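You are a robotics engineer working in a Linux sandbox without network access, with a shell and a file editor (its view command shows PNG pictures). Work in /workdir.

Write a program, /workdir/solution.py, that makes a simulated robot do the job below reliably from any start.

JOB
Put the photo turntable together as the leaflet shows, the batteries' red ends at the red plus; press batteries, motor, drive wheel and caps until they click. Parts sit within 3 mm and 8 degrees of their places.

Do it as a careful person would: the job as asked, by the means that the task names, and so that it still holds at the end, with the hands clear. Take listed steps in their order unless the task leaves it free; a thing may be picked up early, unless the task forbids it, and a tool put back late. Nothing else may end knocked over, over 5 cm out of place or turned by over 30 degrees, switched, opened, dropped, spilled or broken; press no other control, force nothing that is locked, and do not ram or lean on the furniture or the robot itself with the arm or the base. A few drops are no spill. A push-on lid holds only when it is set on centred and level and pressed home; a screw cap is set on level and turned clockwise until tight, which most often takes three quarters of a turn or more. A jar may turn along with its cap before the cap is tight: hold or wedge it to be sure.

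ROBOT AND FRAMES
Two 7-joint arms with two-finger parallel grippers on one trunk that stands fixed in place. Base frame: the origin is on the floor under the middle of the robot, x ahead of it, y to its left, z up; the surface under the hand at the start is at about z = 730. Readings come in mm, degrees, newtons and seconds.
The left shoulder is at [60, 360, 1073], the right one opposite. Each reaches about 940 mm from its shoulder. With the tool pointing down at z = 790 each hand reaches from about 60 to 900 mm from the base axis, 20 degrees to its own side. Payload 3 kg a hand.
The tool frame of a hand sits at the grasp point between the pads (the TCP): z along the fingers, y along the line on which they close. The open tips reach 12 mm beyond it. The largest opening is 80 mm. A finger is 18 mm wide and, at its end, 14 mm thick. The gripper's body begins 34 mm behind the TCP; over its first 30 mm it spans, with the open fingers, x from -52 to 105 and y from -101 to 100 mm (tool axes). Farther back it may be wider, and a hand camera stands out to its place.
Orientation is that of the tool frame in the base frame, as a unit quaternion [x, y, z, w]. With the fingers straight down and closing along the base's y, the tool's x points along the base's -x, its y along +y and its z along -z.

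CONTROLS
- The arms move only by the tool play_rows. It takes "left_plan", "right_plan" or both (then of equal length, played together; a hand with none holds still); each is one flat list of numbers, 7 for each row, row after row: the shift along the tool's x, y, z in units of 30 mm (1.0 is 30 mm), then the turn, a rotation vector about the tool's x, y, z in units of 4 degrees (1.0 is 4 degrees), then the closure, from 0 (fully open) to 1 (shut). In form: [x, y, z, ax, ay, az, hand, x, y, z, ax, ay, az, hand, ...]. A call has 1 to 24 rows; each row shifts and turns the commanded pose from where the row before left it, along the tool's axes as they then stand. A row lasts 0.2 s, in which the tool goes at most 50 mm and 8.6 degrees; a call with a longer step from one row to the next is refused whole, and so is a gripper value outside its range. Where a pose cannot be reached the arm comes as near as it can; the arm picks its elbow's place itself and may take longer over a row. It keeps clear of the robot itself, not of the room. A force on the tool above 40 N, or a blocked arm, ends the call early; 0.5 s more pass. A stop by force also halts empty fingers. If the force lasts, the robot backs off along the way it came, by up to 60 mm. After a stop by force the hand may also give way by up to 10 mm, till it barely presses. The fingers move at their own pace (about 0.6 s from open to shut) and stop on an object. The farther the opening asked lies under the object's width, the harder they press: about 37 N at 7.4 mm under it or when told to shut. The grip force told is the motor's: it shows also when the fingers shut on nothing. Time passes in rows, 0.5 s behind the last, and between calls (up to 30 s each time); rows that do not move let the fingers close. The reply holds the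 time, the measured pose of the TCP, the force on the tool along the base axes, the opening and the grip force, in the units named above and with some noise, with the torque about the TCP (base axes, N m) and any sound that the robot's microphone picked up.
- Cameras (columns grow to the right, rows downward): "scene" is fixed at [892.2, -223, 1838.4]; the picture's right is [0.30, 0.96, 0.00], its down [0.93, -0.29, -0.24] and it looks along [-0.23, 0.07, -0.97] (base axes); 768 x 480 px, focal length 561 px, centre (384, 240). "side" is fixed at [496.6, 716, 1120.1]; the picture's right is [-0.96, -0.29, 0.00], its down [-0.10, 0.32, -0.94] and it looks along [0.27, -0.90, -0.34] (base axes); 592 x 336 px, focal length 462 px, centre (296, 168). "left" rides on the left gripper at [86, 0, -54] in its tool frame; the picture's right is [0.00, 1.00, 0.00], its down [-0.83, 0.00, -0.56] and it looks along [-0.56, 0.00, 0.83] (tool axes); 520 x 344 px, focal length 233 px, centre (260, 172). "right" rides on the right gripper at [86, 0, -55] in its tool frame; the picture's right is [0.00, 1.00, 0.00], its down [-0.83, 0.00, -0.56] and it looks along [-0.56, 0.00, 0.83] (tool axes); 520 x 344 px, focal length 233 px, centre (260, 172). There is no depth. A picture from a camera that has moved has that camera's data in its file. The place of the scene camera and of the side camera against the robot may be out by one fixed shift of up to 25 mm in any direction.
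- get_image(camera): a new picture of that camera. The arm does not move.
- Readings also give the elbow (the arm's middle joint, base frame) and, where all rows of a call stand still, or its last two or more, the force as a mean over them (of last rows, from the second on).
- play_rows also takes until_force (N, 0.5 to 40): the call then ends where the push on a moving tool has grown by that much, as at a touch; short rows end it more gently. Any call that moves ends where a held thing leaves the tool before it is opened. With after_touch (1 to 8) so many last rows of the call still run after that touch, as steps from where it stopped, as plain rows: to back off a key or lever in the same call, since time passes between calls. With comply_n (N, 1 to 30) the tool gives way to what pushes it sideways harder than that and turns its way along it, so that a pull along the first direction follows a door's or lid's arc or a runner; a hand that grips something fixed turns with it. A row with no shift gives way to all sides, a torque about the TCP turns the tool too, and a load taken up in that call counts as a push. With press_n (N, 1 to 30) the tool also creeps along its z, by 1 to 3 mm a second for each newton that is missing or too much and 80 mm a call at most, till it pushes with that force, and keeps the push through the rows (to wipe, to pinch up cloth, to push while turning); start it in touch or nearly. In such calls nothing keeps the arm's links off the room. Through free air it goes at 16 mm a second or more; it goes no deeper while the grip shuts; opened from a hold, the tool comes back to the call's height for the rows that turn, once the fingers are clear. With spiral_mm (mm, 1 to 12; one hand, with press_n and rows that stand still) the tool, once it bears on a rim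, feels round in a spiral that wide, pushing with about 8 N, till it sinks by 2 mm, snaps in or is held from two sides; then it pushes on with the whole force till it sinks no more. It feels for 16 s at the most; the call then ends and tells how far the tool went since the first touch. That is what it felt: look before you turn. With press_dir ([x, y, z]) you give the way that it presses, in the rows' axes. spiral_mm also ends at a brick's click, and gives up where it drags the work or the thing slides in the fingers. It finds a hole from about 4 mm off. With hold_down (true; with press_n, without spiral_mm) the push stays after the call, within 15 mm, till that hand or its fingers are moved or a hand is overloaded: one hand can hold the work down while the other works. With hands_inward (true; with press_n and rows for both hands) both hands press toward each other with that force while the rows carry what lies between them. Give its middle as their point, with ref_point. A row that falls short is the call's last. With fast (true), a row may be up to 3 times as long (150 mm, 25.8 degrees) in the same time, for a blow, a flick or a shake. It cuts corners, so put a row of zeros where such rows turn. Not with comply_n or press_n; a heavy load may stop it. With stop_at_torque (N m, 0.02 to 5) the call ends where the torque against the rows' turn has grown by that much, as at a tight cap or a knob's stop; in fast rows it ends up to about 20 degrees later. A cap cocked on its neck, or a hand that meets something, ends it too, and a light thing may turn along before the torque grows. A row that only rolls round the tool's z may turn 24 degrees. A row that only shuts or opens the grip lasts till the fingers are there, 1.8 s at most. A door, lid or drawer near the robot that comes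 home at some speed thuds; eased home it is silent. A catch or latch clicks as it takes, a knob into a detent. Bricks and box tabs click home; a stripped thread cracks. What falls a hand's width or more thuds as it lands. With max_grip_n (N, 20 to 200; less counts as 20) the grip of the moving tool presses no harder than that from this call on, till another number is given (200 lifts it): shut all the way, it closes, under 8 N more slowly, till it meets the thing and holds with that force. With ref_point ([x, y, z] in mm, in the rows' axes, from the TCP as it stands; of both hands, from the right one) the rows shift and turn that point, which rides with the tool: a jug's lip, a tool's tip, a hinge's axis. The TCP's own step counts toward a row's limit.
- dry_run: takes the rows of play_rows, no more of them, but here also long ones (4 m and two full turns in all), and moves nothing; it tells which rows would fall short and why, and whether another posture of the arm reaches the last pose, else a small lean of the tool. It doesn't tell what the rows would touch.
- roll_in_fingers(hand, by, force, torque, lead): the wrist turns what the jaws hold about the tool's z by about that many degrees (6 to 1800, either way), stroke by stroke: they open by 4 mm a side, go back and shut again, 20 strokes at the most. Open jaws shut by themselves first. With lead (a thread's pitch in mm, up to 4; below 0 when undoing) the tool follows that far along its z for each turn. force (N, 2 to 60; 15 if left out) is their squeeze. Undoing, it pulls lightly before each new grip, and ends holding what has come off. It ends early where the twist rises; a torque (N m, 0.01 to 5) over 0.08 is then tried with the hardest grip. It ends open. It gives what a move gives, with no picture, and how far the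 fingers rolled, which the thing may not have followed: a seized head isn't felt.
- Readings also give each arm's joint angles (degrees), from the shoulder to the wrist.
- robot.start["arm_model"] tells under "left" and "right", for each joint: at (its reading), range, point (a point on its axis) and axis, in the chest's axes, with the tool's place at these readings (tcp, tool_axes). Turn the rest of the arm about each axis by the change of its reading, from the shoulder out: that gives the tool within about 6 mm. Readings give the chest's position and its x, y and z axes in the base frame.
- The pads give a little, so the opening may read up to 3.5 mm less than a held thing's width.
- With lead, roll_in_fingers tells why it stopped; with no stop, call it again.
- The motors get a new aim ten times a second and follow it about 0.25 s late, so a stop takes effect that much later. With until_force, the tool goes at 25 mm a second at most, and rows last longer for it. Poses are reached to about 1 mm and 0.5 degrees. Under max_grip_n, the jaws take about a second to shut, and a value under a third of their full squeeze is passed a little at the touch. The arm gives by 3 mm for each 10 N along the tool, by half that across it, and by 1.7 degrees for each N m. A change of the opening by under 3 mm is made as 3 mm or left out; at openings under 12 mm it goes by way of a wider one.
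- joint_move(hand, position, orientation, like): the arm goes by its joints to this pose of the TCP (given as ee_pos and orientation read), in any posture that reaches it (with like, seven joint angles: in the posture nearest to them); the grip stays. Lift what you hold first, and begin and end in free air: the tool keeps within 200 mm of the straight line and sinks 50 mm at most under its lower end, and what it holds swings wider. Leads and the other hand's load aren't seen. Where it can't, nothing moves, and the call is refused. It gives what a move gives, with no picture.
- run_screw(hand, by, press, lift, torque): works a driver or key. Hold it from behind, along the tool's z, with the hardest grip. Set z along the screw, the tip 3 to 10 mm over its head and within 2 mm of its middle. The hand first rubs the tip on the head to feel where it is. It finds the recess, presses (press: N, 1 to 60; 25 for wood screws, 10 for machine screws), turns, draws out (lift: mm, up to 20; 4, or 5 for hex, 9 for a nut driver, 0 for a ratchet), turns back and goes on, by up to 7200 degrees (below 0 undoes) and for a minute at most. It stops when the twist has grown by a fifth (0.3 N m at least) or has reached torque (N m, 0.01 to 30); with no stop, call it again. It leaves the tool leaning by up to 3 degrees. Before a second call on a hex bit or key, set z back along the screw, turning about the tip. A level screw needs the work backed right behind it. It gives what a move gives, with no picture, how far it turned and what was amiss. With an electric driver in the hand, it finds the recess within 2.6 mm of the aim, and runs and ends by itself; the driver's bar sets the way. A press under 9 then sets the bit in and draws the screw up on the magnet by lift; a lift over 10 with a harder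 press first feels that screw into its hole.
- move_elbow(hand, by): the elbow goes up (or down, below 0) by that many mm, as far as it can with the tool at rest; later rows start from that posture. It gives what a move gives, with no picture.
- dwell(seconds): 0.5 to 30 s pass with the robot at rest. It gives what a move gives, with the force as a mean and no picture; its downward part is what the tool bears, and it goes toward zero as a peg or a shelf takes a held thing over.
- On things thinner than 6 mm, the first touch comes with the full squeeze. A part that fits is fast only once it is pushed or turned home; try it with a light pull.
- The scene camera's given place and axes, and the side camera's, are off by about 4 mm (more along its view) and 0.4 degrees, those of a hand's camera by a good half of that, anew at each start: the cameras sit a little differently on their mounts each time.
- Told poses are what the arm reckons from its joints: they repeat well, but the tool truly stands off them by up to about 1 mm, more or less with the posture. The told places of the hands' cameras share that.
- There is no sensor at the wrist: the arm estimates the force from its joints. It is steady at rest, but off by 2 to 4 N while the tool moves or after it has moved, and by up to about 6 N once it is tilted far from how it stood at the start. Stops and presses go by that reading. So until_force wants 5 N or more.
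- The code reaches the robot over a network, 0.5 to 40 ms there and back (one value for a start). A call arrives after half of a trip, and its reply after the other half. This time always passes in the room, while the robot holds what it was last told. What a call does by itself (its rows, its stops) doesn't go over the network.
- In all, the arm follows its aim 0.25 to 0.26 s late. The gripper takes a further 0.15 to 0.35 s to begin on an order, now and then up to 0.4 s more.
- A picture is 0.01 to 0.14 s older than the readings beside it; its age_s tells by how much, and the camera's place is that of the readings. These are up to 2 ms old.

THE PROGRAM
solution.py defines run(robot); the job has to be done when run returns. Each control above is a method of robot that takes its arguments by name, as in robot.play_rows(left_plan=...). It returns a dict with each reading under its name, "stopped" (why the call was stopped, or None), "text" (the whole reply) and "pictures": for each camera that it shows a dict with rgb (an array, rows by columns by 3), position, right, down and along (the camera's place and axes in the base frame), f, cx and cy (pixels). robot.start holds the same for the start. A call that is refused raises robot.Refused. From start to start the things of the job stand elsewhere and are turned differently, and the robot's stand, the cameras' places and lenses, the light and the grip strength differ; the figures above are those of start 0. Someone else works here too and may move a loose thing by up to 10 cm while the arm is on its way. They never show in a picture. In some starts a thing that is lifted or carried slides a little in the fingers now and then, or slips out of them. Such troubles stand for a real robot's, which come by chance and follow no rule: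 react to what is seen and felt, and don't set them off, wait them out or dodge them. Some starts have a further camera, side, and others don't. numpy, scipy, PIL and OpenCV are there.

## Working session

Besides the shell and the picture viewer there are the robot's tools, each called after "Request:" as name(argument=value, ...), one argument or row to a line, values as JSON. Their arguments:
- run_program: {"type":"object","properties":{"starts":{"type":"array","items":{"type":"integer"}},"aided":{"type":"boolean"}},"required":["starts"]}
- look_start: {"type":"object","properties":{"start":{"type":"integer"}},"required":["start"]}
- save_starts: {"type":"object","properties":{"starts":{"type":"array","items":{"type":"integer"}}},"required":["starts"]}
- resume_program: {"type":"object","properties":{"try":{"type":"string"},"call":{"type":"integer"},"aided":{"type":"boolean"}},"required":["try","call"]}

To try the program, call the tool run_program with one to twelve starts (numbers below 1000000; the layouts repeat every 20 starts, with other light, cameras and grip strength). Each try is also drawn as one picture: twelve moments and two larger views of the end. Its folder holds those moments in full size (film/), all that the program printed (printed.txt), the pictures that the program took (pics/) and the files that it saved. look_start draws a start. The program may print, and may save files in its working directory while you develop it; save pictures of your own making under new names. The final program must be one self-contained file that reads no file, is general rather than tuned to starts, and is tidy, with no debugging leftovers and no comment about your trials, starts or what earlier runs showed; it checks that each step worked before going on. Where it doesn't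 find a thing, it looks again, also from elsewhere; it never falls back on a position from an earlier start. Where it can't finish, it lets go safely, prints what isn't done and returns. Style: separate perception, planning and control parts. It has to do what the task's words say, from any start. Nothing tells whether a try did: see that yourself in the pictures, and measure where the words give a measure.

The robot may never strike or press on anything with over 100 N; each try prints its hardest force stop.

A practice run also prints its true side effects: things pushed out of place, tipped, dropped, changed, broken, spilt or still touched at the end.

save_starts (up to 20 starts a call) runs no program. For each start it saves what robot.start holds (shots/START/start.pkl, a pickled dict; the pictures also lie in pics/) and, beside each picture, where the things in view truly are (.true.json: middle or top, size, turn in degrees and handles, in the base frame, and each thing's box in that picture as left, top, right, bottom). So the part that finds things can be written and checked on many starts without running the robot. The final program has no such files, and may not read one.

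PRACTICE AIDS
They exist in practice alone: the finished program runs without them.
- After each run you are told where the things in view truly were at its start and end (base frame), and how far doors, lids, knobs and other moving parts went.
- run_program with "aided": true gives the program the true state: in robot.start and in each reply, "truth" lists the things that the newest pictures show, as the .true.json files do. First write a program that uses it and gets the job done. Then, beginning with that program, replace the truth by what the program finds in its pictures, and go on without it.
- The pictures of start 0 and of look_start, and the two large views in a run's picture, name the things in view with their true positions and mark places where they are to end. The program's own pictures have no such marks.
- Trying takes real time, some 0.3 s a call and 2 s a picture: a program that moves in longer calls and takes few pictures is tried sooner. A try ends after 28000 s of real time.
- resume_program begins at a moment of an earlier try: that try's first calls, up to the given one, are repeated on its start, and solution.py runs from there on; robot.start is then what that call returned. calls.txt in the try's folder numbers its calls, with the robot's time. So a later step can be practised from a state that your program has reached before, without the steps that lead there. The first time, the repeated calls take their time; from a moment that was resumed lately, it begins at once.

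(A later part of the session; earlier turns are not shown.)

```bash
cd /workdir; ls; ls src dev runs; cat src/00_head.py
```

```text
dev
pics
runs
shots
solution.py
src
start0
dev:
ex1.py
ex2.py
ex3.py
ex4.py
fb2.py
fitbase.py
fp.py
geo.py
lib0.py
mont.py
reach_tmp.py
t_survey.py
tri.py
u.py

runs:
002_start1
003_start0
004_start6
005_start5
006_start5
007_start1
007_start13
007_start2
007_start20
007_start26
007_start3
007_start4
007_start8

src:
00_head.py
10_kit.py
20_perception.py
40_control.py
"""Assembles the photo turntable in the leaflet's order.

The right hand builds; the left hand brings over what lies beyond its reach.
Lengths are in mm, angles in degrees, and poses are 4x4 matrices in the base frame.
"""
import math
from dataclasses import dataclass, field

import cv2
import numpy as np
from scipy.spatial.transform import Rotation


class Trouble(Exception):
    """A step did not work out."""


# ----------------------------------------------------------------------------
# Geometry
# ----------------------------------------------------------------------------

UP = np.array([0.0, 0.0, 1.0])


def shift(x=0.0, y=0.0, z=0.0):
    pose = np.eye(4)
    pose[:3, 3] = x, y, z
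    return pose


def turn(x=0.0, y=0.0, z=0.0):
    """The rotation with this rotation vector."""
    pose = np.eye(4)
    pose[:3, :3] = cv2.Rodrigues(np.radians([x, y, z]))[0]
    return pose


def inverse(pose):
    result = np.eye(4)
    result[:3, :3] = pose[:3, :3].T
    result[:3, 3] = -pose[:3, :3].T @ pose[:3, 3]
    return result


def apply(pose, points):
    return np.asarray(points, float) @ pose[:3, :3].T + pose[:3, 3]


def placed(pose, position):
    """The same orientation at another position."""
    result = pose.copy()
    result[:3, 3] = position
    return result


def turned(pose, rotation):
    """The pose turned about its own origin by a rotation given in base axes."""
    return placed(rotation @ pose, pose[:3, 3])


def rotation_vector(pose):
    return Rotation.from_matrix(pose[:3, :3]).as_rotvec(degrees=True)


def swing(source, target):
    """The shortest rotation that takes one unit vector to another."""
    axis = np.cross(source, target)
    sine = np.linalg.norm(axis)
    if sine < 1e-9:
        return np.eye(4) if source @ target > 0 else turn(x=180)
    return turn(*axis / sine * math.degrees(math.atan2(sine, source @ target)))


def angle_between(first, second):
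    return math.degrees(math.atan2(np.linalg.norm(np.cross(first, second)), first @ second))


def bearing(vector):
    return math.degrees(math.atan2(vector[1], vector[0]))


def wrap(angle):
    return (angle + 180.0) % 360.0 - 180.0


def gap(first, second):
    """The level distance between two poses."""
    return float(np.linalg.norm(first[:2, 3] - second[:2, 3]))


FINGERS_DOWN = turn(y=180)


def hand_axes(heading, lean=0.0):
    """The tool pointing down, its camera facing `heading`, the tips swung that way by `lean`."""
    return turn(z=heading) @ turn(y=-lean) @ FINGERS_DOWN


def heading_and_tilt(tool):
    """Splits a tool's orientation into its heading and the rotation vector of its tilt."""
    tilt = swing(-UP, tool[:3, 2])
    return bearing(-(inverse(tilt) @ tool)[:3, 0]), rotation_vector(tilt)
```

```bash
cd /workdir; cat src/10_kit.py
```

```text
# ----------------------------------------------------------------------------
# The kit: shapes of the parts and their places on the turntable's base
# ----------------------------------------------------------------------------

EDGE_SPACING = 2.5
SKIN = 0.15


def spread(low, high, spacing=EDGE_SPACING):
    count = max(1, round((high - low) / spacing))
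    return low + (high - low) * (np.arange(count) + 0.5) / count


def slab_span(start, way, low, high):
    """The part of each ray that lies between two planes."""
    way = np.where(np.abs(way) < 1e-9, 1e-9, way)
    first, second = (low + SKIN - start) / way, (high - SKIN - start) / way
    return np.minimum(first, second), np.maximum(first, second)


def round_span(start, way, radius):
    """The part of each ray that lies within a radius of the z axis."""
    square = np.maximum((way[:, :2] ** 2).sum(1), 1e-9)
    middle = -(start[:, :2] * way[:, :2]).sum(1) / square
    half = np.sqrt(np.maximum(middle ** 2 - ((start[:, :2] ** 2).sum(1) - radius ** 2) / square, 0.0))
    return middle - half, middle + half


class Tube:
    """A cylinder, perhaps bored, about the z axis of its frame.

    `edges` names those that show in a picture: t(op), b(ottom) and s(ides).
    """

    def __init__(self, radius, z, bore=0.0, frame=None, colour=None, edges="tbs"):
        self.radius, self.z, self.bore, self.colour, self.edges = radius, z, bore, colour, edges
        self.frame = np.eye(4) if frame is None else frame

    def creases(self):
        for name, height in zip("bt", self.z):
            for radius in (self.radius, self.bore):
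                if name in self.edges and radius > 0:
                    angles = spread(0, 2 * np.pi, min(0.7, max(0.07, EDGE_SPACING / radius)))
                    cos, sin = np.cos(angles), np.sin(angles)
                    yield np.c_[radius * cos, radius * sin, 0 * cos + height], np.c_[-sin, cos, 0 * cos]

    def outlines(self, eye):
        distance = math.hypot(eye[0], eye[1])
        if "s" in self.edges and distance > self.radius:
            heights = spread(*self.z)
            for sign in (-1, 1):
                angle = math.atan2(eye[1], eye[0]) + sign * math.acos(self.radius / distance)
                foot = self.radius * np.array([math.cos(angle), math.sin(angle), 0.0])
                yield foot + np.outer(heights, UP), np.tile(UP, (len(heights), 1))

    def core(self):
        angles = np.linspace(0, 2 * np.pi, 8, endpoint=False)
        radius = (self.radius + self.bore) / 2
        return np.array([[radius * math.cos(a), radius * math.sin(a), np.interp(t, (0, 1), self.z)]
                         for a in angles for t in (0.35, 0.8)])

    def hides(self, start, way):
        near, far = slab_span(start[:, 2], way[:, 2], *self.z)
        enter, leave = round_span(start, way, self.radius - SKIN)
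        near, far = np.maximum(np.maximum(near, enter), 0.0), np.minimum(np.minimum(far, leave), 1.0)
        if not self.bore:
            return near < far
        enter, leave = round_span(start, way, self.bore + SKIN)
        return (near < far) & ~((enter <= near) & (far <= leave))


class Block:
    """A box along the axes of its frame; `edges` as for a tube."""

    def __init__(self, x, y, z, frame=None, colour=None, edges="tbs"):
        self.bounds, self.colour, self.edges = np.sort([x, y, z], axis=1).astype(float), colour, edges
        self.frame = np.eye(4) if frame is None else frame

    def creases(self):
        for along in range(3):
            steps = spread(*self.bounds[along], 1.4 * EDGE_SPACING)
            first, second = [axis for axis in range(3) if axis != along]
            for i, j in ((0, 0), (0, 1), (1, 0), (1, 1)):
                if ("s" if along == 2 else "bt"[j]) in self.edges and np.ptp(self.bounds[along]) > 2.5:
                    points = np.zeros((len(steps), 3))
                    points[:, along], points[:, first] = steps, self.bounds[first, i]
                    points[:, second] = self.bounds[second, j]
                    yield points, np.tile(np.eye(3)[along], (len(steps), 1))

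    def outlines(self, eye):
        return ()

    def core(self):
        shares = np.array([[a, b, c] for a in (0.3, 0.7) for b in (0.3, 0.7) for c in (0.3, 0.7)])
        return self.bounds[:, 0] + shares * np.ptp(self.bounds, axis=1)

    def hides(self, start, way):
        near, far = slab_span(start, way, self.bounds[:, 0], self.bounds[:, 1])
        return np.maximum(near.max(1), 0.0) < np.minimum(far.min(1), 1.0)


class Shape:
    """A rigid thing made of tubes and blocks."""

    def __init__(self, *solids):
        self.solids = [(solid, inverse(solid.frame)) for solid in solids]
        self.creases = [(apply(solid.frame, points), tangents @ solid.frame[:3, :3].T)
                        for solid in solids for points, tangents in solid.creases()]

    def edges(self, eye):
        """Points on the edges that an eye at this place sees, and the edges' directions."""
        found = self.creases + [(apply(solid.frame, points), tangents @ solid.frame[:3, :3].T)
                                for solid, back in self.solids
                                for points, tangents in solid.outlines(apply(back, eye))]
        points, tangents = (np.vstack(column) for column in zip(*found))
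        seen = ~self.hides(eye, points)
        return points[seen], tangents[seen]

    def colours(self, eye):
        """For each coloured solid, its colour and points that show it to this eye."""
        for solid, _ in self.solids:
            if solid.colour:
                points = apply(solid.frame, solid.core())
                yield solid.colour, points[~self.hides(eye, points, but=solid.colour)]

    def hides(self, eye, points, but=""):
        hidden = np.zeros(len(points), bool)
        for solid, back in self.solids:
            if solid.colour != but:
                start = apply(back, points)
                hidden |= solid.hides(start, apply(back, eye) - start)
        return hidden


def finger_shape(opening):
    """The two fingers in the tool frame, a little oversize."""
    inner = opening / 2
    return Shape(*[Block((-10.5, 10.5), (side * inner, side * (inner + thickness)), z, edges="")
                   for side in (-1, 1) for thickness, z in ((16, (-9, 13.5)), (28, (-45, -9)))])


ALONG_X = turn(y=90)
BASE_RIM = (Tube(94, (0, 23.8), bore=90.2, edges="tb"), Tube(90.2, (0, 12), colour="dark", edges="t"))


def base_shape():
    """The base: origin under the spindle, x away from the panel."""
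    solids = [*BASE_RIM, Tube(5, (12, 55), edges="bs"), Tube(3.8, (55, 58), edges="t"),
              Tube(15.5, (12, 17.8), bore=12.35, frame=shift(y=-36), edges="tb"),
              Block((-134.8, -92.5), (-41.6, 41.6), (0, 11.8))]
    for side in (-1, 1):
        solids += [Tube(4.4, (12, 14.9), frame=shift(13 * side, 38), edges="tb"),
                   Tube(1.95, (14.9, 21.5), frame=shift(13 * side, 38), edges="s"),
                   Tube(2.8, (11.8, 20.5), frame=shift(-112, 21 * side), edges="s"),
                   Block((-5, 5), (-1.2, 1.2), (11, 12.2), frame=shift(32 * side, -7.9), edges="t"),
                   Block((-1.2, 1.2), (-5, 5), (11, 12.2), frame=shift(32 * side, -7.9), edges="t")]
        for end in (-1, 1):
            clip = shift(32 * side, 17 * end)
            solids += [Block((-7.7, 7.7), (-2.9, 2.9), (12, 15.5), frame=clip, edges="tb"),
                       Block((7.7, 10.5), (-2.9, 2.9), (12, 23.3), frame=clip),
                       Block((-7.7, -10.5), (-2.9, 2.9), (12, 23.3), frame=clip),
                       Block((-4, 4), (26 * end, 28 * end), (12, 25.6), frame=shift(32 * side))]
    for angle in range(30, 360, 60):
        for radius in (63, 79):
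            fork = turn(z=angle) @ shift(radius)
            solids += [Block((-2, 2), (-7, 7), (12, 26.4), frame=fork, edges="bs"),
                       Block((-2, 2), (4, 7), (26.4, 34.9), frame=fork, edges="t"),
                       Block((-2, 2), (-4, -7), (26.4, 34.9), frame=fork, edges="t")]
    return Shape(*solids)


@dataclass(eq=False)
class Kind:
    """A kind of part. Its frame has z up when it is assembled; the fingers close along its y."""
    name: str
    shape: Shape
    colour: str
    radius: float                 # of its footprint
    period: float = 0.0           # the turn about z that leaves it the same; 0 if round
    lying: bool = False           # a cylinder about x, which may roll
    rest: float = 0.0             # height of its origin over the surface it lies on
    width: float = 0.0            # between the fingers
    grip: tuple = (0.0, 0.0, 0.0)  # the point between the finger tips
    outline: Shape = None         # a round stand-in that is quicker to search for


BASE = Kind("base", base_shape(), "dark", 94, period=360, outline=Shape(*BASE_RIM))
BATTERY = Kind("battery", Shape(Tube(7, (-24.8, 9.8), frame=ALONG_X, colour="blue"),
                                Tube(7, (9.8, 23.3), frame=ALONG_X, colour="red", edges="ts")),
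               "blue", 26, period=360, lying=True, rest=7.2, width=14, grip=(0, 0, -3.5))
MOTOR = Kind("motor", Shape(Tube(11.9, (0, 17.7), colour="steel"), Tube(1.9, (17.7, 25), edges="sb")),
             "steel", 12, width=24, grip=(0, 0, 7.5))
BOARD = Kind("circuit board", Shape(Block((-10, 10), (-18, 18), (0, 1.8), colour="green"),
                                    Block((-7.8, 7.8), (-6.8, 6.8), (1.8, 13.6), colour="green", edges="ts"),
                                    Tube(2.5, (1.3, 1.8), frame=shift(y=13), edges="t"),
                                    Tube(2.5, (1.3, 1.8), frame=shift(y=-13), edges="t")),
             "green", 21, period=180, width=14, grip=(0, 0, 8))
DRIVE_WHEEL = Kind("drive wheel", Shape(Tube(13.2, (0, 8), bore=2.0, colour="yellow")),
                   "yellow", 13.2, width=26.4, grip=(0, 0, 1.5))
ROLLER = Kind("roller", Shape(Tube(10.8, (-4.8, 4.8), frame=ALONG_X, colour="orange"),
                              Tube(2.5, (-13, 13), frame=ALONG_X)),
              "orange", 14, period=180, lying=True, rest=11.4, width=22, grip=(0, 0, -6))
BUSH = Kind("brass bush", Shape(Tube(11, (0, 21.8), bore=5.3, colour="brass")),
            "brass", 11, width=22, grip=(0, 0, 13))
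BEARING = Kind("thrust bearing", Shape(Tube(16, (0, 6), bore=5.3, colour="steel")),
               "steel", 16, width=32, grip=(0, 0, 1))
RED_CAP = Kind("red cap", Shape(Tube(8.9, (0, 12), colour="red")), "red", 9, width=18, grip=(0, 0, 3))
GREY_CAP = Kind("grey cap", Shape(Tube(11.9, (0, 12.4), colour="pale")), "pale", 12, width=24, grip=(0, 0, 3))
CARRIER_DISCS = (Tube(82, (8, 15.8), bore=50.2, colour="teal"), Tube(29, (8, 19.5), edges="bs", colour="teal"),
                 Tube(28.1, (19.5, 20.9), bore=5.2, edges="t", colour="teal"))
CARRIER = Kind("carrier wheel",
               Shape(*CARRIER_DISCS, *[Block((28, 51), (-7.1, 7.1), (8, 15.7), frame=turn(z=angle), colour="teal")
                                       for angle in (0, 120, 240)]),
               "teal", 82, period=120, width=58, grip=(3, 0, 10), outline=Shape(*CARRIER_DISCS))
RING = Kind("platter ring", Shape(Tube(88, (0, 14), bore=30, colour="pale")),
            "pale", 88, width=58, grip=(0, 59, 6))
CENTRE_CAP = Kind("centre cap", Shape(Tube(29, (0, 8.9), colour="pale")), "pale", 29, width=58, grip=(0, 0, 3.5))
PARTS = (BATTERY, MOTOR, BOARD, DRIVE_WHEEL, ROLLER, BUSH, BEARING, RED_CAP, GREY_CAP, CARRIER, RING, CENTRE_CAP)
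```

```bash
cd /workdir; cat src/20_perception.py
```

```text
# ----------------------------------------------------------------------------
# Perception
# ----------------------------------------------------------------------------

# Hue range, saturation range and brightness range (as a share of the table's) of each colour.
COLOURS = {
    "red": ((-18, 13), (0.52, 1.0), (0.12, 9)), "orange": ((10, 36), (0.55, 1.0), (0.15, 9)),
    "brass": ((12, 62), (0.3, 1.0), (0.08, 9)), "yellow": ((36, 68), (0.35, 1.0), (0.2, 9)),
    "green": ((85, 162), (0.2, 1.0), (0.08, 9)), "teal": ((162, 200), (0.3, 1.0), (0.08, 9)),
    "blue": ((205, 250), (0.35, 1.0), (0.1, 9)), "pink": ((-55, -3), (0.17, 0.58), (0.15, 9)),
    "pale": ((0, 359.9), (0.0, 0.17), (0.4, 9)), "steel": ((0, 359.9), (0.0, 0.26), (0.2, 9)),
    "dark": ((0, 359.9), (0.0, 0.3), (0.0, 0.8)),
}
EDGE_NOISE = 0.6


def camera_pose(picture):
    pose = shift(*picture["position"])
    axes = np.column_stack([picture["right"], picture["down"], picture["along"]])
    pose[:3, :3] = Rotation.from_matrix(axes).as_matrix()
    return pose


def table_colour(picture):
    """The colour of the bare table in a picture of the whole work place."""
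    pixels = picture["rgb"][:picture["rgb"].shape[0] * 2 // 3].reshape(-1, 3).astype(float)
    high, low = pixels.max(1), pixels.min(1)
    plain = (high - low < 0.26 * high) & (pixels[:, 1] >= pixels[:, 2]) & (high > np.median(high)) & (high < 250)
    return np.median(pixels[plain] if plain.any() else pixels, axis=0)


@dataclass
class Camera:
    """What has been learnt about a camera: its colour cast and how it really sits on its mount."""
    white: np.ndarray = field(default_factory=lambda: np.array([170.0, 162.0, 149.0]))
    error: np.ndarray = field(default_factory=lambda: np.eye(4))


class View:
    """A picture, with the camera's place and the things known to block its sight."""

    def __init__(self, picture, camera, tool, opening):
        self.camera, self.tool, self.told = camera, tool, camera_pose(picture)
        self.focal, self.centre = picture["f"], np.array([picture["cx"], picture["cy"]])
        self.size = np.array(picture["rgb"].shape[1::-1])
        self.blockers = [(finger_shape(opening), tool)]
        self.rgb = cv2.GaussianBlur(picture["rgb"].astype(np.float32), (0, 0), 0.5)
        self.tones = 255.0 * (self.rgb / 255.0) ** 0.7
        self.hsv = cv2.cvtColor(self.rgb / camera.white.astype(np.float32), cv2.COLOR_RGB2HSV)
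        self.masks = {}
        self.grain, self.directions = self.edge_directions()

    @property
    def pose(self):
        return self.told @ self.camera.error

    @property
    def eye(self):
        return self.pose[:3, 3]

    def edge_directions(self):
        """The picture's grain, and per pixel the doubled angle of its edge as a vector of length up to 1."""
        across, down = (cv2.Sobel(self.tones, cv2.CV_32F, *axis, scale=0.125) for axis in ((1, 0), (0, 1)))
        xx, yy, xy = (cv2.GaussianBlur(m.sum(2), (0, 0), 0.8) for m in (across ** 2, down ** 2, across * down))
        grain = math.sqrt(np.percentile(xx + yy, 35))
        return grain, np.dstack([xx - yy, 2 * xy]) / (xx + yy + (2.5 + 1.5 * grain) ** 2)[..., None]

    def mask(self, colour):
        if colour not in self.masks:
            (first, last), saturation, value = COLOURS[colour]
            self.masks[colour] = (((self.hsv[..., 0] - first) % 360 <= last - first)
                                  & (self.hsv[..., 1] >= saturation[0]) & (self.hsv[..., 1] <= saturation[1])
                                  & (self.hsv[..., 2] >= value[0]) & (self.hsv[..., 2] <= value[1]))
        return self.masks[colour]

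    def project(self, points):
        local = apply(inverse(self.pose), points)
        return self.centre + self.focal * local[..., :2] / np.maximum(local[..., 2:], 1.0)

    def inside(self, pixels, margin=3):
        return ((pixels >= margin) & (pixels < self.size - margin)).all(-1)

    def sample(self, image, pixels):
        columns, rows = np.moveaxis(np.clip(pixels, 0, self.size - 1).astype(int), -1, 0)
        return image[rows, columns]

    def sees(self, points, blockers=()):
        seen = self.inside(self.project(points))
        for shape, pose in (*self.blockers, *blockers):
            back = inverse(pose)
            seen &= ~shape.hides(apply(back, self.eye), apply(back, points))
        return seen

    def edges(self, shape, pose, blockers=()):
        """The shape's edge points and directions that show in this picture, in the shape's frame."""
        points, tangents = shape.edges(apply(inverse(pose), self.eye))
        rays = apply(pose, points) - self.eye
        across = np.linalg.norm(np.cross(rays, tangents @ pose[:3, :3].T), axis=1) > 0.25 * np.linalg.norm(rays, axis=1)
        seen = across & self.sees(apply(pose, points), blockers)
        return points[seen], tangents[seen]

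    def normals(self, points, tangents):
        step = self.project(points + 0.1 * tangents) - self.project(points)
        return np.c_[step[:, 1], -step[:, 0]] / (np.linalg.norm(step, axis=1, keepdims=True) + 1e-9)

    def nearest_edges(self, pixels, normals, reach):
        """For each pixel, how far along its normal the picture's edge lies, and how far to trust that."""
        offsets = np.arange(-reach - 1.0, reach + 1.01, 0.5)
        profile = 0.0
        for aside in (-1, 0, 1):
            spots = pixels + aside * normals[:, ::-1] * (-1, 1) - 0.5
            grid = (spots[:, None] + offsets[:, None] * normals[:, None]).astype(np.float32)
            profile = profile + cv2.remap(self.tones, grid, None, cv2.INTER_LINEAR,
                                          borderMode=cv2.BORDER_REPLICATE) / 3
        slope = np.linalg.norm(profile[:, 2:] - profile[:, :-2], axis=2)
        before, here, after, offsets = slope[:, :-2], slope[:, 1:-1], slope[:, 2:], offsets[2:-2]
        merit = ((here >= before) & (here > after)) * np.sqrt(here) * np.exp(-(offsets / reach) ** 2)
        best = np.arange(len(pixels)), merit.argmax(1)
        bend = np.minimum(before[best] - 2 * here[best] + after[best], -1e-6)
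        found = (merit[best] > 0) & (here[best] > 2.0 + self.grain)
        offset = offsets[best[1]] + 0.25 * (before[best] - after[best]) / bend
        return np.where(found, offset, 0.0), found * np.minimum(here[best] / 25.0, 1.0)

    def measure(self, points, tangents, reach):
        """Edge misfits in pixels, their weights, and their rates of change as the points move."""
        pixels, normals = self.project(points), self.normals(points, tangents)
        offsets, weights = self.nearest_edges(pixels, normals, reach)
        depth = apply(inverse(self.pose), points)[:, 2:]
        rates = np.c_[self.focal * normals, -((pixels - self.centre) * normals).sum(1)] / depth
        return -offsets, weights, rates @ self.pose[:3, :3].T


def robust_step(rates, misfits, weights, spreads, offsets, scale):
    """The change of the unknowns that best removes the misfits, keeping each near its prior."""
    prior = 1.0 / np.asarray(spreads, float) ** 2
    step = np.zeros(len(prior))
    for _ in range(6):
        trust = weights / (1.0 + ((misfits + rates @ step) / scale) ** 2) / EDGE_NOISE ** 2
        step = -np.linalg.solve((rates.T * trust) @ rates + np.diag(prior),
                                rates.T @ (trust * misfits) + prior * offsets)
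    return step


def motion_rates(points, rates, frame):
    """How misfits change as the points shift along and turn about the axes of a frame."""
    return np.c_[rates @ frame[:3, :3], np.radians(np.cross(points - frame[:3, 3], rates)) @ frame[:3, :3]]


def fit(shape, pose, views, spreads, axes=None, blockers=(), reaches=(5, 3, 2, 1.5)):
    """Moves a shape onto its edges in the views.

    `spreads` tell how far it may be off along and about the `axes` (by default the base frame's).
    """
    axes = np.eye(4) if axes is None else axes
    moved = np.zeros(6)
    for index, reach in enumerate(reaches):
        if index % 2 == 0:
            edges = [(view, *view.edges(shape, pose, blockers)) for view in views]
        frame, rows = placed(axes, pose[:3, 3]), []
        for view, points, tangents in edges:
            if len(points):
                points = apply(pose, points)
                misfits, weights, rates = view.measure(points, tangents @ pose[:3, :3].T, reach)
                rows.append((motion_rates(points, rates, frame), misfits, weights))
        if not rows:
            break
        step = robust_step(*map(np.concatenate, zip(*rows)), spreads, moved, 0.3 * reach)
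        moved += step
        pose = frame @ shift(*step[:3]) @ turn(*step[3:]) @ inverse(frame) @ pose
    return pose


def calibrate(camera, shape, pose, views, spreads):
    """Finds how the camera sits on the hand from views of one thing; returns that thing's pose."""
    count = len(views)
    spreads = np.r_[spreads, [3.0] * 3, [0.3] * 3, [0.04] * 3 * count]
    moved = np.zeros(len(spreads))
    for reach in (7, 6, 4, 3, 2, 1.5, 1.5):
        rows = []
        for index, view in enumerate(views):
            own = slice(12 + 3 * index, 15 + 3 * index)
            points, tangents = view.edges(shape, pose)
            if len(points):
                points = apply(pose, points) + moved[own]
                misfits, weights, rates = view.measure(points, tangents @ pose[:3, :3].T, reach)
                block = np.zeros((len(points), len(spreads)))
                block[:, :6] = motion_rates(points, rates, shift(*pose[:3, 3]))
                block[:, 6:12], block[:, own] = -motion_rates(points, rates, view.pose), rates
                rows.append((block, misfits, weights))
        step = robust_step(*map(np.concatenate, zip(*rows)), spreads, moved, 0.3 * reach)
        moved += step
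        pose = shift(*step[:3]) @ turned(pose, turn(*step[3:6]))
        camera.error = camera.error @ shift(*step[6:9]) @ turn(*step[9:12])
    return pose


def likeness(shape, pose, view, blockers=()):
    """From 0 to 1, how well the picture shows the shape at this pose: edges and colours together."""
    points, tangents = view.edges(shape, pose, blockers)
    if len(points) < 8:
        return 0.0
    points, tangents = apply(pose, points), tangents @ pose[:3, :3].T
    misfits, weights, _ = view.measure(points, tangents, 2.5)
    normals = view.normals(points, tangents)
    aligned = (view.sample(view.directions, view.project(points)) * doubled(normals)).sum(1)
    edges = np.mean((weights > 0) * np.exp(-(misfits / 1.2) ** 2) * np.clip(2 * aligned, 0, 1))
    shares = []
    for colour, probes in shape.colours(apply(inverse(pose), view.eye)):
        probes = apply(pose, probes)
        probes = probes[view.sees(probes, blockers)]
        shares += list(view.sample(view.mask(colour), view.project(probes)))
    return float(edges * (np.mean(shares) if shares else 1.0))


def doubled(normals):
    return np.c_[normals[:, 0] ** 2 - normals[:, 1] ** 2, 2 * normals[:, 0] * normals[:, 1]]


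def sweep(shape, pose, view, shifts, blockers=()):
    """A rough likeness of the shape for each of these shifts of its pose."""
    eye = apply(inverse(pose), view.eye)
    points, tangents = view.edges(shape, pose, blockers)
    if len(points) < 8:
        return np.zeros(len(shifts))
    keep = np.linspace(0, len(points) - 1, min(len(points), 150)).astype(int)
    points, tangents = apply(pose, points[keep]), tangents[keep] @ pose[:3, :3].T
    pixels = view.project(points + shifts[:, None])
    aligned = (view.sample(view.directions, pixels) * doubled(view.normals(points, tangents))).sum(2)
    shares = [view.sample(view.mask(colour), view.project(apply(pose, probes) + shifts[:, None]))
              for colour, probes in shape.colours(eye)]
    shares = np.hstack(shares) if shares else np.zeros((len(shifts), 0))
    return (aligned * view.inside(pixels)).mean(1) * (shares.mean(1) if shares.size else 1.0)


def level_grid(half, step):
    ticks = np.arange(-half, half + 1e-6, step)
    return np.array([[x, y, 0.0] for x in ticks for y in ticks])


def pixel_size(view, pose):
    return (apply(inverse(view.pose), pose[:3, 3])[2]) / view.focal


def track(kind, pose, view, span, spin=0.0, blockers=()):
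    """The pose within `span` mm and `spin` degrees of the given one at which a thing shows best."""
    step = max(1.5 * pixel_size(view, pose), span / 14.0)
    shifts = level_grid(span, step) if span else np.zeros((1, 3))
    turn_step = min(15.0, math.degrees(2 * step / kind.radius))
    count = round(spin / turn_step) if kind.period else 0
    best = (-1.0, pose)
    for angle in np.arange(-count, count + 1) * turn_step:
        trial = turned(pose, turn(z=angle))
        scores = sweep(kind.shape, trial, view, shifts, blockers)
        if scores.max() > best[0]:
            best = (scores.max(), shift(*shifts[scores.argmax()]) @ trial)
    return best[1]


@dataclass(eq=False)
class Sighting:
    kind: Kind
    pose: np.ndarray
    likeness: float


def search(kind, view, centres, attitude, blockers=()):
    """Sightings of a kind of thing, in one attitude but at any turn, among places on a level grid."""
    shape = kind.outline or kind.shape
    probe = next(points for colour, points in shape.colours(np.array([0.0, 0.0, 500.0])) if len(points))
    for offset in (apply(attitude, probe)[::5] if shape is not kind.shape or not kind.period else [attitude[:3, 3]]):
        pixels = view.project(centres + offset)
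        near_colour = cv2.dilate(view.mask(kind.colour).astype(np.uint8), np.ones((3, 3)))
        centres = centres[view.inside(pixels) & (view.sample(near_colour, pixels) > 0)]
    angles = np.arange(0, kind.period, 15.0) if kind.period and not kind.outline else [0.0]
    tiles = np.floor(centres[:, :2] / 60.0).astype(int) @ (1000, 1)
    peaks = []
    for tile in np.unique(tiles):
        spots = centres[tiles == tile]
        middle = spots.mean(0)
        for angle in angles:
            pose = shift(*middle) @ turn(z=angle) @ attitude
            scores = sweep(shape, pose, view, spots - middle, blockers)
            for index in np.argsort(-scores)[:12]:
                if scores[index] > 0.2:
                    peaks.append((scores[index], shift(*spots[index] - middle) @ pose))
    sightings, tried = [], []
    for _, pose in sorted(peaks, key=lambda peak: -peak[0]):
        if len(tried) < 10 and all(gap(pose, other) > 0.8 * kind.radius for other in tried):
            tried.append(pose)
            if kind.outline:
                pose = fit(shape, pose, [view], (5, 5, 4, 0.01, 0.01, 0.01), blockers=blockers)
                pose = track(kind, pose, view, 0.0, kind.period / 2, blockers)
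            spreads = (5, 5, 3, 0.01, 0.01, 10 if kind.period else 0.01)
            pose = fit(kind.shape, pose, [view], spreads, blockers=blockers, reaches=(3, 2, 1.5))
            sightings.append(Sighting(kind, pose, likeness(kind.shape, pose, view, blockers)))
    return sightings
```

```bash
cd /workdir; cat src/40_control.py; cat dev/reach_tmp.py; cat dev/t_survey.py; cat dev/u.py
```

```text
# ----------------------------------------------------------------------------
# Control
# ----------------------------------------------------------------------------

class Dropped(Trouble):
    """The held part has left the fingers."""


class Arm:
    """One arm with its gripper and hand camera."""

    def __init__(self, robot, side):
        self.robot, self.side = robot, side
        self.reply = robot.start
        self.aim = self.pose
        self.closure = 0.0
        self.reach = Reach(robot.start, side)
        self.mount = inverse(self.pose) @ camera_pose(robot.start["pictures"][side])
        self.camera_error = np.eye(4)
        self.load = None

    @property
    def pose(self):
        pose = shift(*self.reply[self.side + "_ee_pos"])
        pose[:3, :3] = Rotation.from_quat(self.reply[self.side + "_orientation"]).as_matrix()
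        return pose

    @property
    def opening(self):
        return self.reply[self.side + "_gripper_width"]

    @property
    def force(self):
        return np.array(self.reply[self.side + "_force"], float)

    def look(self):
        """A picture from the hand's camera, taken at rest."""
        picture = self.robot.get_image(camera=self.side)["pictures"][self.side]
        tool = camera_pose(picture) @ inverse(self.mount)
        return View(picture, self.camera_error, tool, self.opening)

    def set_opening(self, opening):
        self.closure = 1.0 - min(opening, FULL_OPENING) / FULL_OPENING
        self.play([self.aim])

    def move(self, *waypoints, stride=35.0, rest=0, free=True, **options):
        """Goes through the waypoints in straight lines; False if the robot stopped early."""
        poses = []
        for target in waypoints:
            poses += self.line(poses[-1] if poses else self.aim, target, stride)
        poses += poses[-1:] * rest
        for first in range(0, len(poses), MOST_ROWS):
            if not self.play(poses[first:first + MOST_ROWS], **options):
                return False
        if free:
            self.follow_reading(0.3)
        return True

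    def line(self, start, end, stride):
        """Poses from start to end; the wrist turns the way that its range allows."""
        (heading0, tilt0), (heading1, tilt1) = self.reach.unwound(start), self.reach.unwound(end)
        length = np.linalg.norm(end[:3, 3] - start[:3, 3])
        angle = abs(heading1 - heading0) + np.linalg.norm(tilt1 - tilt0)
        count = max(1, math.ceil(length / stride), math.ceil(angle / 8.0))
        return [placed(turn(*tilt0 + (tilt1 - tilt0) * t) @ hand_axes(heading0 + (heading1 - heading0) * t),
                       start[:3, 3] + (end[:3, 3] - start[:3, 3]) * t)
                for t in np.arange(1, count + 1) / count]

    def play(self, poses, **options):
        rows, previous = [], self.aim
        for pose in poses:
            step = inverse(previous) @ pose
            rows += [*step[:3, 3] / 30.0, *rotation_vector(step) / 4.0, self.closure]
            previous = pose
        self.reply = self.robot.play_rows(**{self.side + "_plan": [float(v) for v in rows]}, **options)
        stopped = self.reply["stopped"] is not None
        self.aim = self.pose if stopped else previous
        return not stopped

    def follow_reading(self, share):
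        """Rows start from the commanded pose, which is not told; in free air the readings scatter round it."""
        error = inverse(self.aim) @ self.pose
        if np.linalg.norm(error[:3, 3]) > 4.0:
            share = 1.0
        self.aim = self.aim @ shift(*share * error[:3, 3]) @ turn(*share * rotation_vector(error))


FULL_OPENING=80.0
MOST_ROWS=24
class Reach:
    """Which tool poses an arm can take."""

    def __init__(self, start, side):
        model = start["arm_model"][side]
        points, axes = np.array(model["point"]), np.array(model["axis"])
        self.shoulder = points[1] + start["chest position"]
        self.length = np.linalg.norm(points[3] - points[1]) + np.linalg.norm(points[4] - points[3])
        self.wrist_back = (model["tcp"] - points[4]) @ np.array(model["tool_axes"])[2]
        self.wrist_aside = np.linalg.norm(np.cross(points[6] - points[4], axes[6]))
        tool = np.eye(4)
        tool[:3, :3] = np.array(model["tool_axes"]).T
        low, high = model["range"][6]
        self.middle_twist = (heading_and_tilt(tool)[0] - bearing(model["tcp"] - points[1])
                             + np.sign(axes[6][2]) * ((low + high) / 2 - model["at"][6]))
        self.twist_range = (high - low) / 2

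    def slack(self, tool):
        """How far the arm is from being stretched out."""
        offset = tool[:3, 3] - self.wrist_back * tool[:3, 2] - self.shoulder
        along = offset @ tool[:3, 2]
        aside = np.linalg.norm(offset - along * tool[:3, 2]) - self.wrist_aside
        return self.length - math.hypot(along, aside)

    def outward(self, pose):
        return bearing(pose[:3, 3] - self.shoulder)

    def twist(self, tool):
        """The last joint's angle from the middle of its range."""
        return wrap(heading_and_tilt(tool)[0] - self.outward(tool) - self.middle_twist)

    def unwound(self, tool):
        """The tool's heading, counted on within the wrist's range, and its tilt."""
        return self.outward(tool) + self.middle_twist + self.twist(tool), heading_and_tilt(tool)[1]

def camera_pose(picture):
    pose = shift(*picture["position"])
    axes = np.column_stack([picture["right"], picture["down"], picture["along"]])
    pose[:3, :3] = Rotation.from_matrix(axes).as_matrix()
    return pose
class View:
    def __init__(s,picture,err,tool,opening): s.picture,s.tool,s.opening=picture,tool,opening
import sys,time,pickle; sys.path.insert(0,'/workdir/dev')
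src=''.join(open(f'/workdir/src/{f}').read() for f in ('00_head.py','10_kit.py','20_perception.py'))
exec(src)
def mkview(e,cam): return View(e['pic'],cam,e['pose'],e['opening'])
if __name__=='__main__':
  for s in sys.argv[1:]:
    L=pickle.load(open(f'/workdir/runs/007_start{s}/log.pkl','rb'))
    cams={'left':Camera(table_colour(L[0]['pic'])),'right':Camera(table_colour(L[2]['pic']))}
    print('== start',s,cams['left'].white,cams['right'].white)
    for e in L[:3]:
        v=mkview(e,cams[e['hand']]); t0=time.time()
        g=np.array([[x,y,735.] for x in np.arange(580,920,2.5) for y in np.arange(v.eye[1]-330,v.eye[1]+330,2.5)])
        out=[]
        for k in (BASE,)+PARTS:
            S=search(k,v,g,shift(z=k.rest-(5 if k is BASE else 0)))
            out.append(k.name[:9]+':'+' '.join(f'{x.likeness:.2f}@{x.pose[0,3]:.0f},{x.pose[1,3]:.0f}' for x in sorted(S,key=lambda x:-x.likeness)[:6] if x.likeness>.3)) if any(x.likeness>.3 for x in S) else 0
        print(e['tag'],f'{time.time()-t0:.1f}s grain {v.grain:.1f}',' | '.join(out))
        if e['tag']=='surveyM': b=max(search(BASE,v,g,shift(z=-5)),key=lambda x:x.likeness).pose
    V=[mkview(e,cams['right']) for e in L if e['tag'] in('cal','near')]; t0=time.time()
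    b[2,3]=730
    b=calibrate(cams['right'],BASE.shape,b,V,(10,10,3,.1,.1,5))
    print('cal',f'{time.time()-t0:.1f}s',b[:3,3].round(2),rotation_vector(b).round(2),cams['right'].error[:3,3].round(2),rotation_vector(cams['right'].error).round(2))
    for v in V:
        p=fit(BASE.shape,b,[v],(3,3,3,.3,.3,2)); print('  ',(p[:3,3]-b[:3,3]).round(2),rotation_vector(p@inverse(b)).round(2),round(likeness(BASE.shape,p,v),2),end='')
    print()
import numpy as np, pickle, cv2, math, json
from PIL import Image, ImageDraw
from scipy.spatial.transform import Rotation as Rot
def load(p): return pickle.load(open(p,'rb'))
def axes(p): return np.array([p['right'],p['down'],p['along']],float)
def proj(p,X):
    c=(np.atleast_2d(X)-p['position'])@axes(p).T
    return np.c_[p['cx']+p['f']*c[:,0]/c[:,2],p['cy']+p['f']*c[:,1]/c[:,2]]
def back(p,u,v,z):
    d=np.array([(u-p['cx'])/p['f'],(v-p['cy'])/p['f'],1])@axes(p)
    return p['position']+d*(z-p['position'][2])/d[2]
def ortho(p,cx,cy,z,half,res=0.25):
    n=int(2*half/res); g=(np.arange(n)-n/2+.5)*res
    X,Y=np.meshgrid(cx-g,cy-g,indexing='ij')
    uv=proj(p,np.c_[X.ravel(),Y.ravel(),np.full(X.size,z)]).astype(np.float32)-0.5
    return cv2.remap(p['rgb'],uv[:,0].reshape(n,n),uv[:,1].reshape(n,n),cv2.INTER_CUBIC)
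def gam(a,g=0.6): return (255*(a/255.)**g).astype(np.uint8)
def mont(ims,cols,out='/workdir/pics/m.png',sc=1,labels=None):
    ims=[cv2.resize(np.ascontiguousarray(i),None,fx=sc,fy=sc,interpolation=cv2.INTER_CUBIC if sc>1 else cv2.INTER_AREA) if sc!=1 else i for i in ims]
    h=max(i.shape[0] for i in ims); w=max(i.shape[1] for i in ims)
    W=np.zeros((h*((len(ims)+cols-1)//cols),w*cols,3),np.uint8)
    for k,i in enumerate(ims):
        y,x=(k//cols)*h,(k%cols)*w
        W[y:y+i.shape[0],x:x+i.shape[1]]=i
        cv2.putText(W,str(labels[k] if labels else k),(x+3,y+14),0,0.5,(255,255,0),1)
    Image.fromarray(W).save(out)
```

```bash
cd /workdir; cat solution.py | tail -70; ls start0/pics; ls runs/007_start1 runs/007_start1/*/ | head -40
```

```text
        return True

    def line(self, start, end, stride):
        """Poses from start to end; the wrist turns the way that its range allows."""
        (heading0, tilt0), (heading1, tilt1) = self.reach.unwound(start), self.reach.unwound(end)
        length = np.linalg.norm(end[:3, 3] - start[:3, 3])
        angle = abs(heading1 - heading0) + np.linalg.norm(tilt1 - tilt0)
        count = max(1, math.ceil(length / stride), math.ceil(angle / 8.0))
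        return [placed(turn(*tilt0 + (tilt1 - tilt0) * t) @ hand_axes(heading0 + (heading1 - heading0) * t),
                       start[:3, 3] + (end[:3, 3] - start[:3, 3]) * t)
                for t in np.arange(1, count + 1) / count]

    def play(self, poses, **options):
        rows, previous = [], self.aim
        for pose in poses:
            step = inverse(previous) @ pose
            rows += [*step[:3, 3] / 30.0, *rotation_vector(step) / 4.0, self.closure]
            previous = pose
        self.reply = self.robot.play_rows(**{self.side + "_plan": [float(v) for v in rows]}, **options)
        stopped = self.reply["stopped"] is not None
        self.aim = self.pose if stopped else previous
        return not stopped

    def follow_reading(self, share):
        """Rows start from the commanded pose, which is not told; in free air the readings scatter round it."""
        error = inverse(self.aim) @ self.pose
        if np.linalg.norm(error[:3, 3]) > 4.0:
            share = 1.0
        self.aim = self.aim @ shift(*share * error[:3, 3]) @ turn(*share * rotation_vector(error))


import pickle
def run(robot):
    L,R=Arm(robot,'left'),Arm(robot,'right')
    print(R.reach.__dict__,L.reach.middle_twist)
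    LOG=[]
    def snap(a,tag):
        r=robot.get_image(camera=a.side)
        LOG.append(dict(tag=tag,hand=a.side,pic=r['pictures'][a.side],pose=a.pose,opening=a.opening,truth=r.get('truth')))
        check(r,tag)
        return r
    known={}
    def check(r,tag):
        for t in r.get('truth') or []:
            k=known.setdefault(t['name'],[])
            if not any(np.linalg.norm(np.array(t['centre'])-c)<4 for c in k):
                if tag!='start' and 'cap' not in t['name']: print('MOVED',tag,R.reply['time'],t['name'],t['centre'],t['yaw'],t['tilt'])
                k.append(np.array(t['centre']))
    check(robot.start,'start')
    T=robot.start['truth']
    def go(a,p,h,l=0,rest=1):
        tg=placed(hand_axes(h,l),p); ok=a.move(tg,rest=rest)
        if not ok or np.linalg.norm(a.pose[:3,3]-p)>2: print('short',p,h,l,a.pose[:3,3],a.reply['stopped'])
    go(L,(670,150,975),0); snap(L,'surveyL')
    go(R,(670,-480,975),0); snap(R,'surveyR')
    go(R,(670,-220,975),0); r=snap(R,'surveyM')
    go(R,(740,-220,880),0); r=snap(R,'near')
    b=[t for t in r['truth'] if t['name']=='turntable base'][0]['centre']; c=np.array([b[0]+21,b[1],0.])
    for h,l,d,z in ((0,0,0,825),(-90,0,0,825),(0,18,20,850),(90,0,0,825),(180,0,0,825),(180,-25,30,825)):
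        go(R,c+(d*math.cos(math.radians(h)),0,z),h,l); snap(R,'cal')
    go(R,(700,-300,850),90)
    for n in ('motor','drive wheel','carrier wheel','thrust bearing','brass bush','roller'):
        t=[t for t in T if t['name']==n][0]['centre']; t=np.array([min(t[0],815),t[1]+40,790.])
        go(R,t,90); snap(R,n)
    go(R,(600,-400,950),0)
    for n in ('platter ring','battery','circuit board'):
        t=[t for t in T if t['name']==n][0]['centre']; t=np.array([min(t[0]+40,820),t[1],800.])
        go(L,t,0); snap(L,n)
    go(L,(700,150,950),0); snap(L,'end')
    pickle.dump(LOG,open('log.pkl','wb'))
000_left.json
000_left.png
000_right.json
000_right.png
000_scene.json
000_scene.png
000_side.json
000_side.png
runs/007_start1:
calls.txt
film
film.png
log.pkl
pics
printed.txt
solution.py

runs/007_start1/film/:
00_0s.png
01_6s.png
02_6s.png
03_13s.png
04_20s.png
05_28s.png
06_28s.png
07_35s.png
08_41s.png
09_46s.png
10_46s.png
11_48s.png

runs/007_start1/pics/:
000_left.json
000_left.png
000_right.json
000_right.png
000_scene.json
000_scene.png
000_side.json
000_side.png
002_left.json
002_left.png
004_right.json
004_right.png
007_right.json
007_right.png
009_right.json
009_right.png
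```

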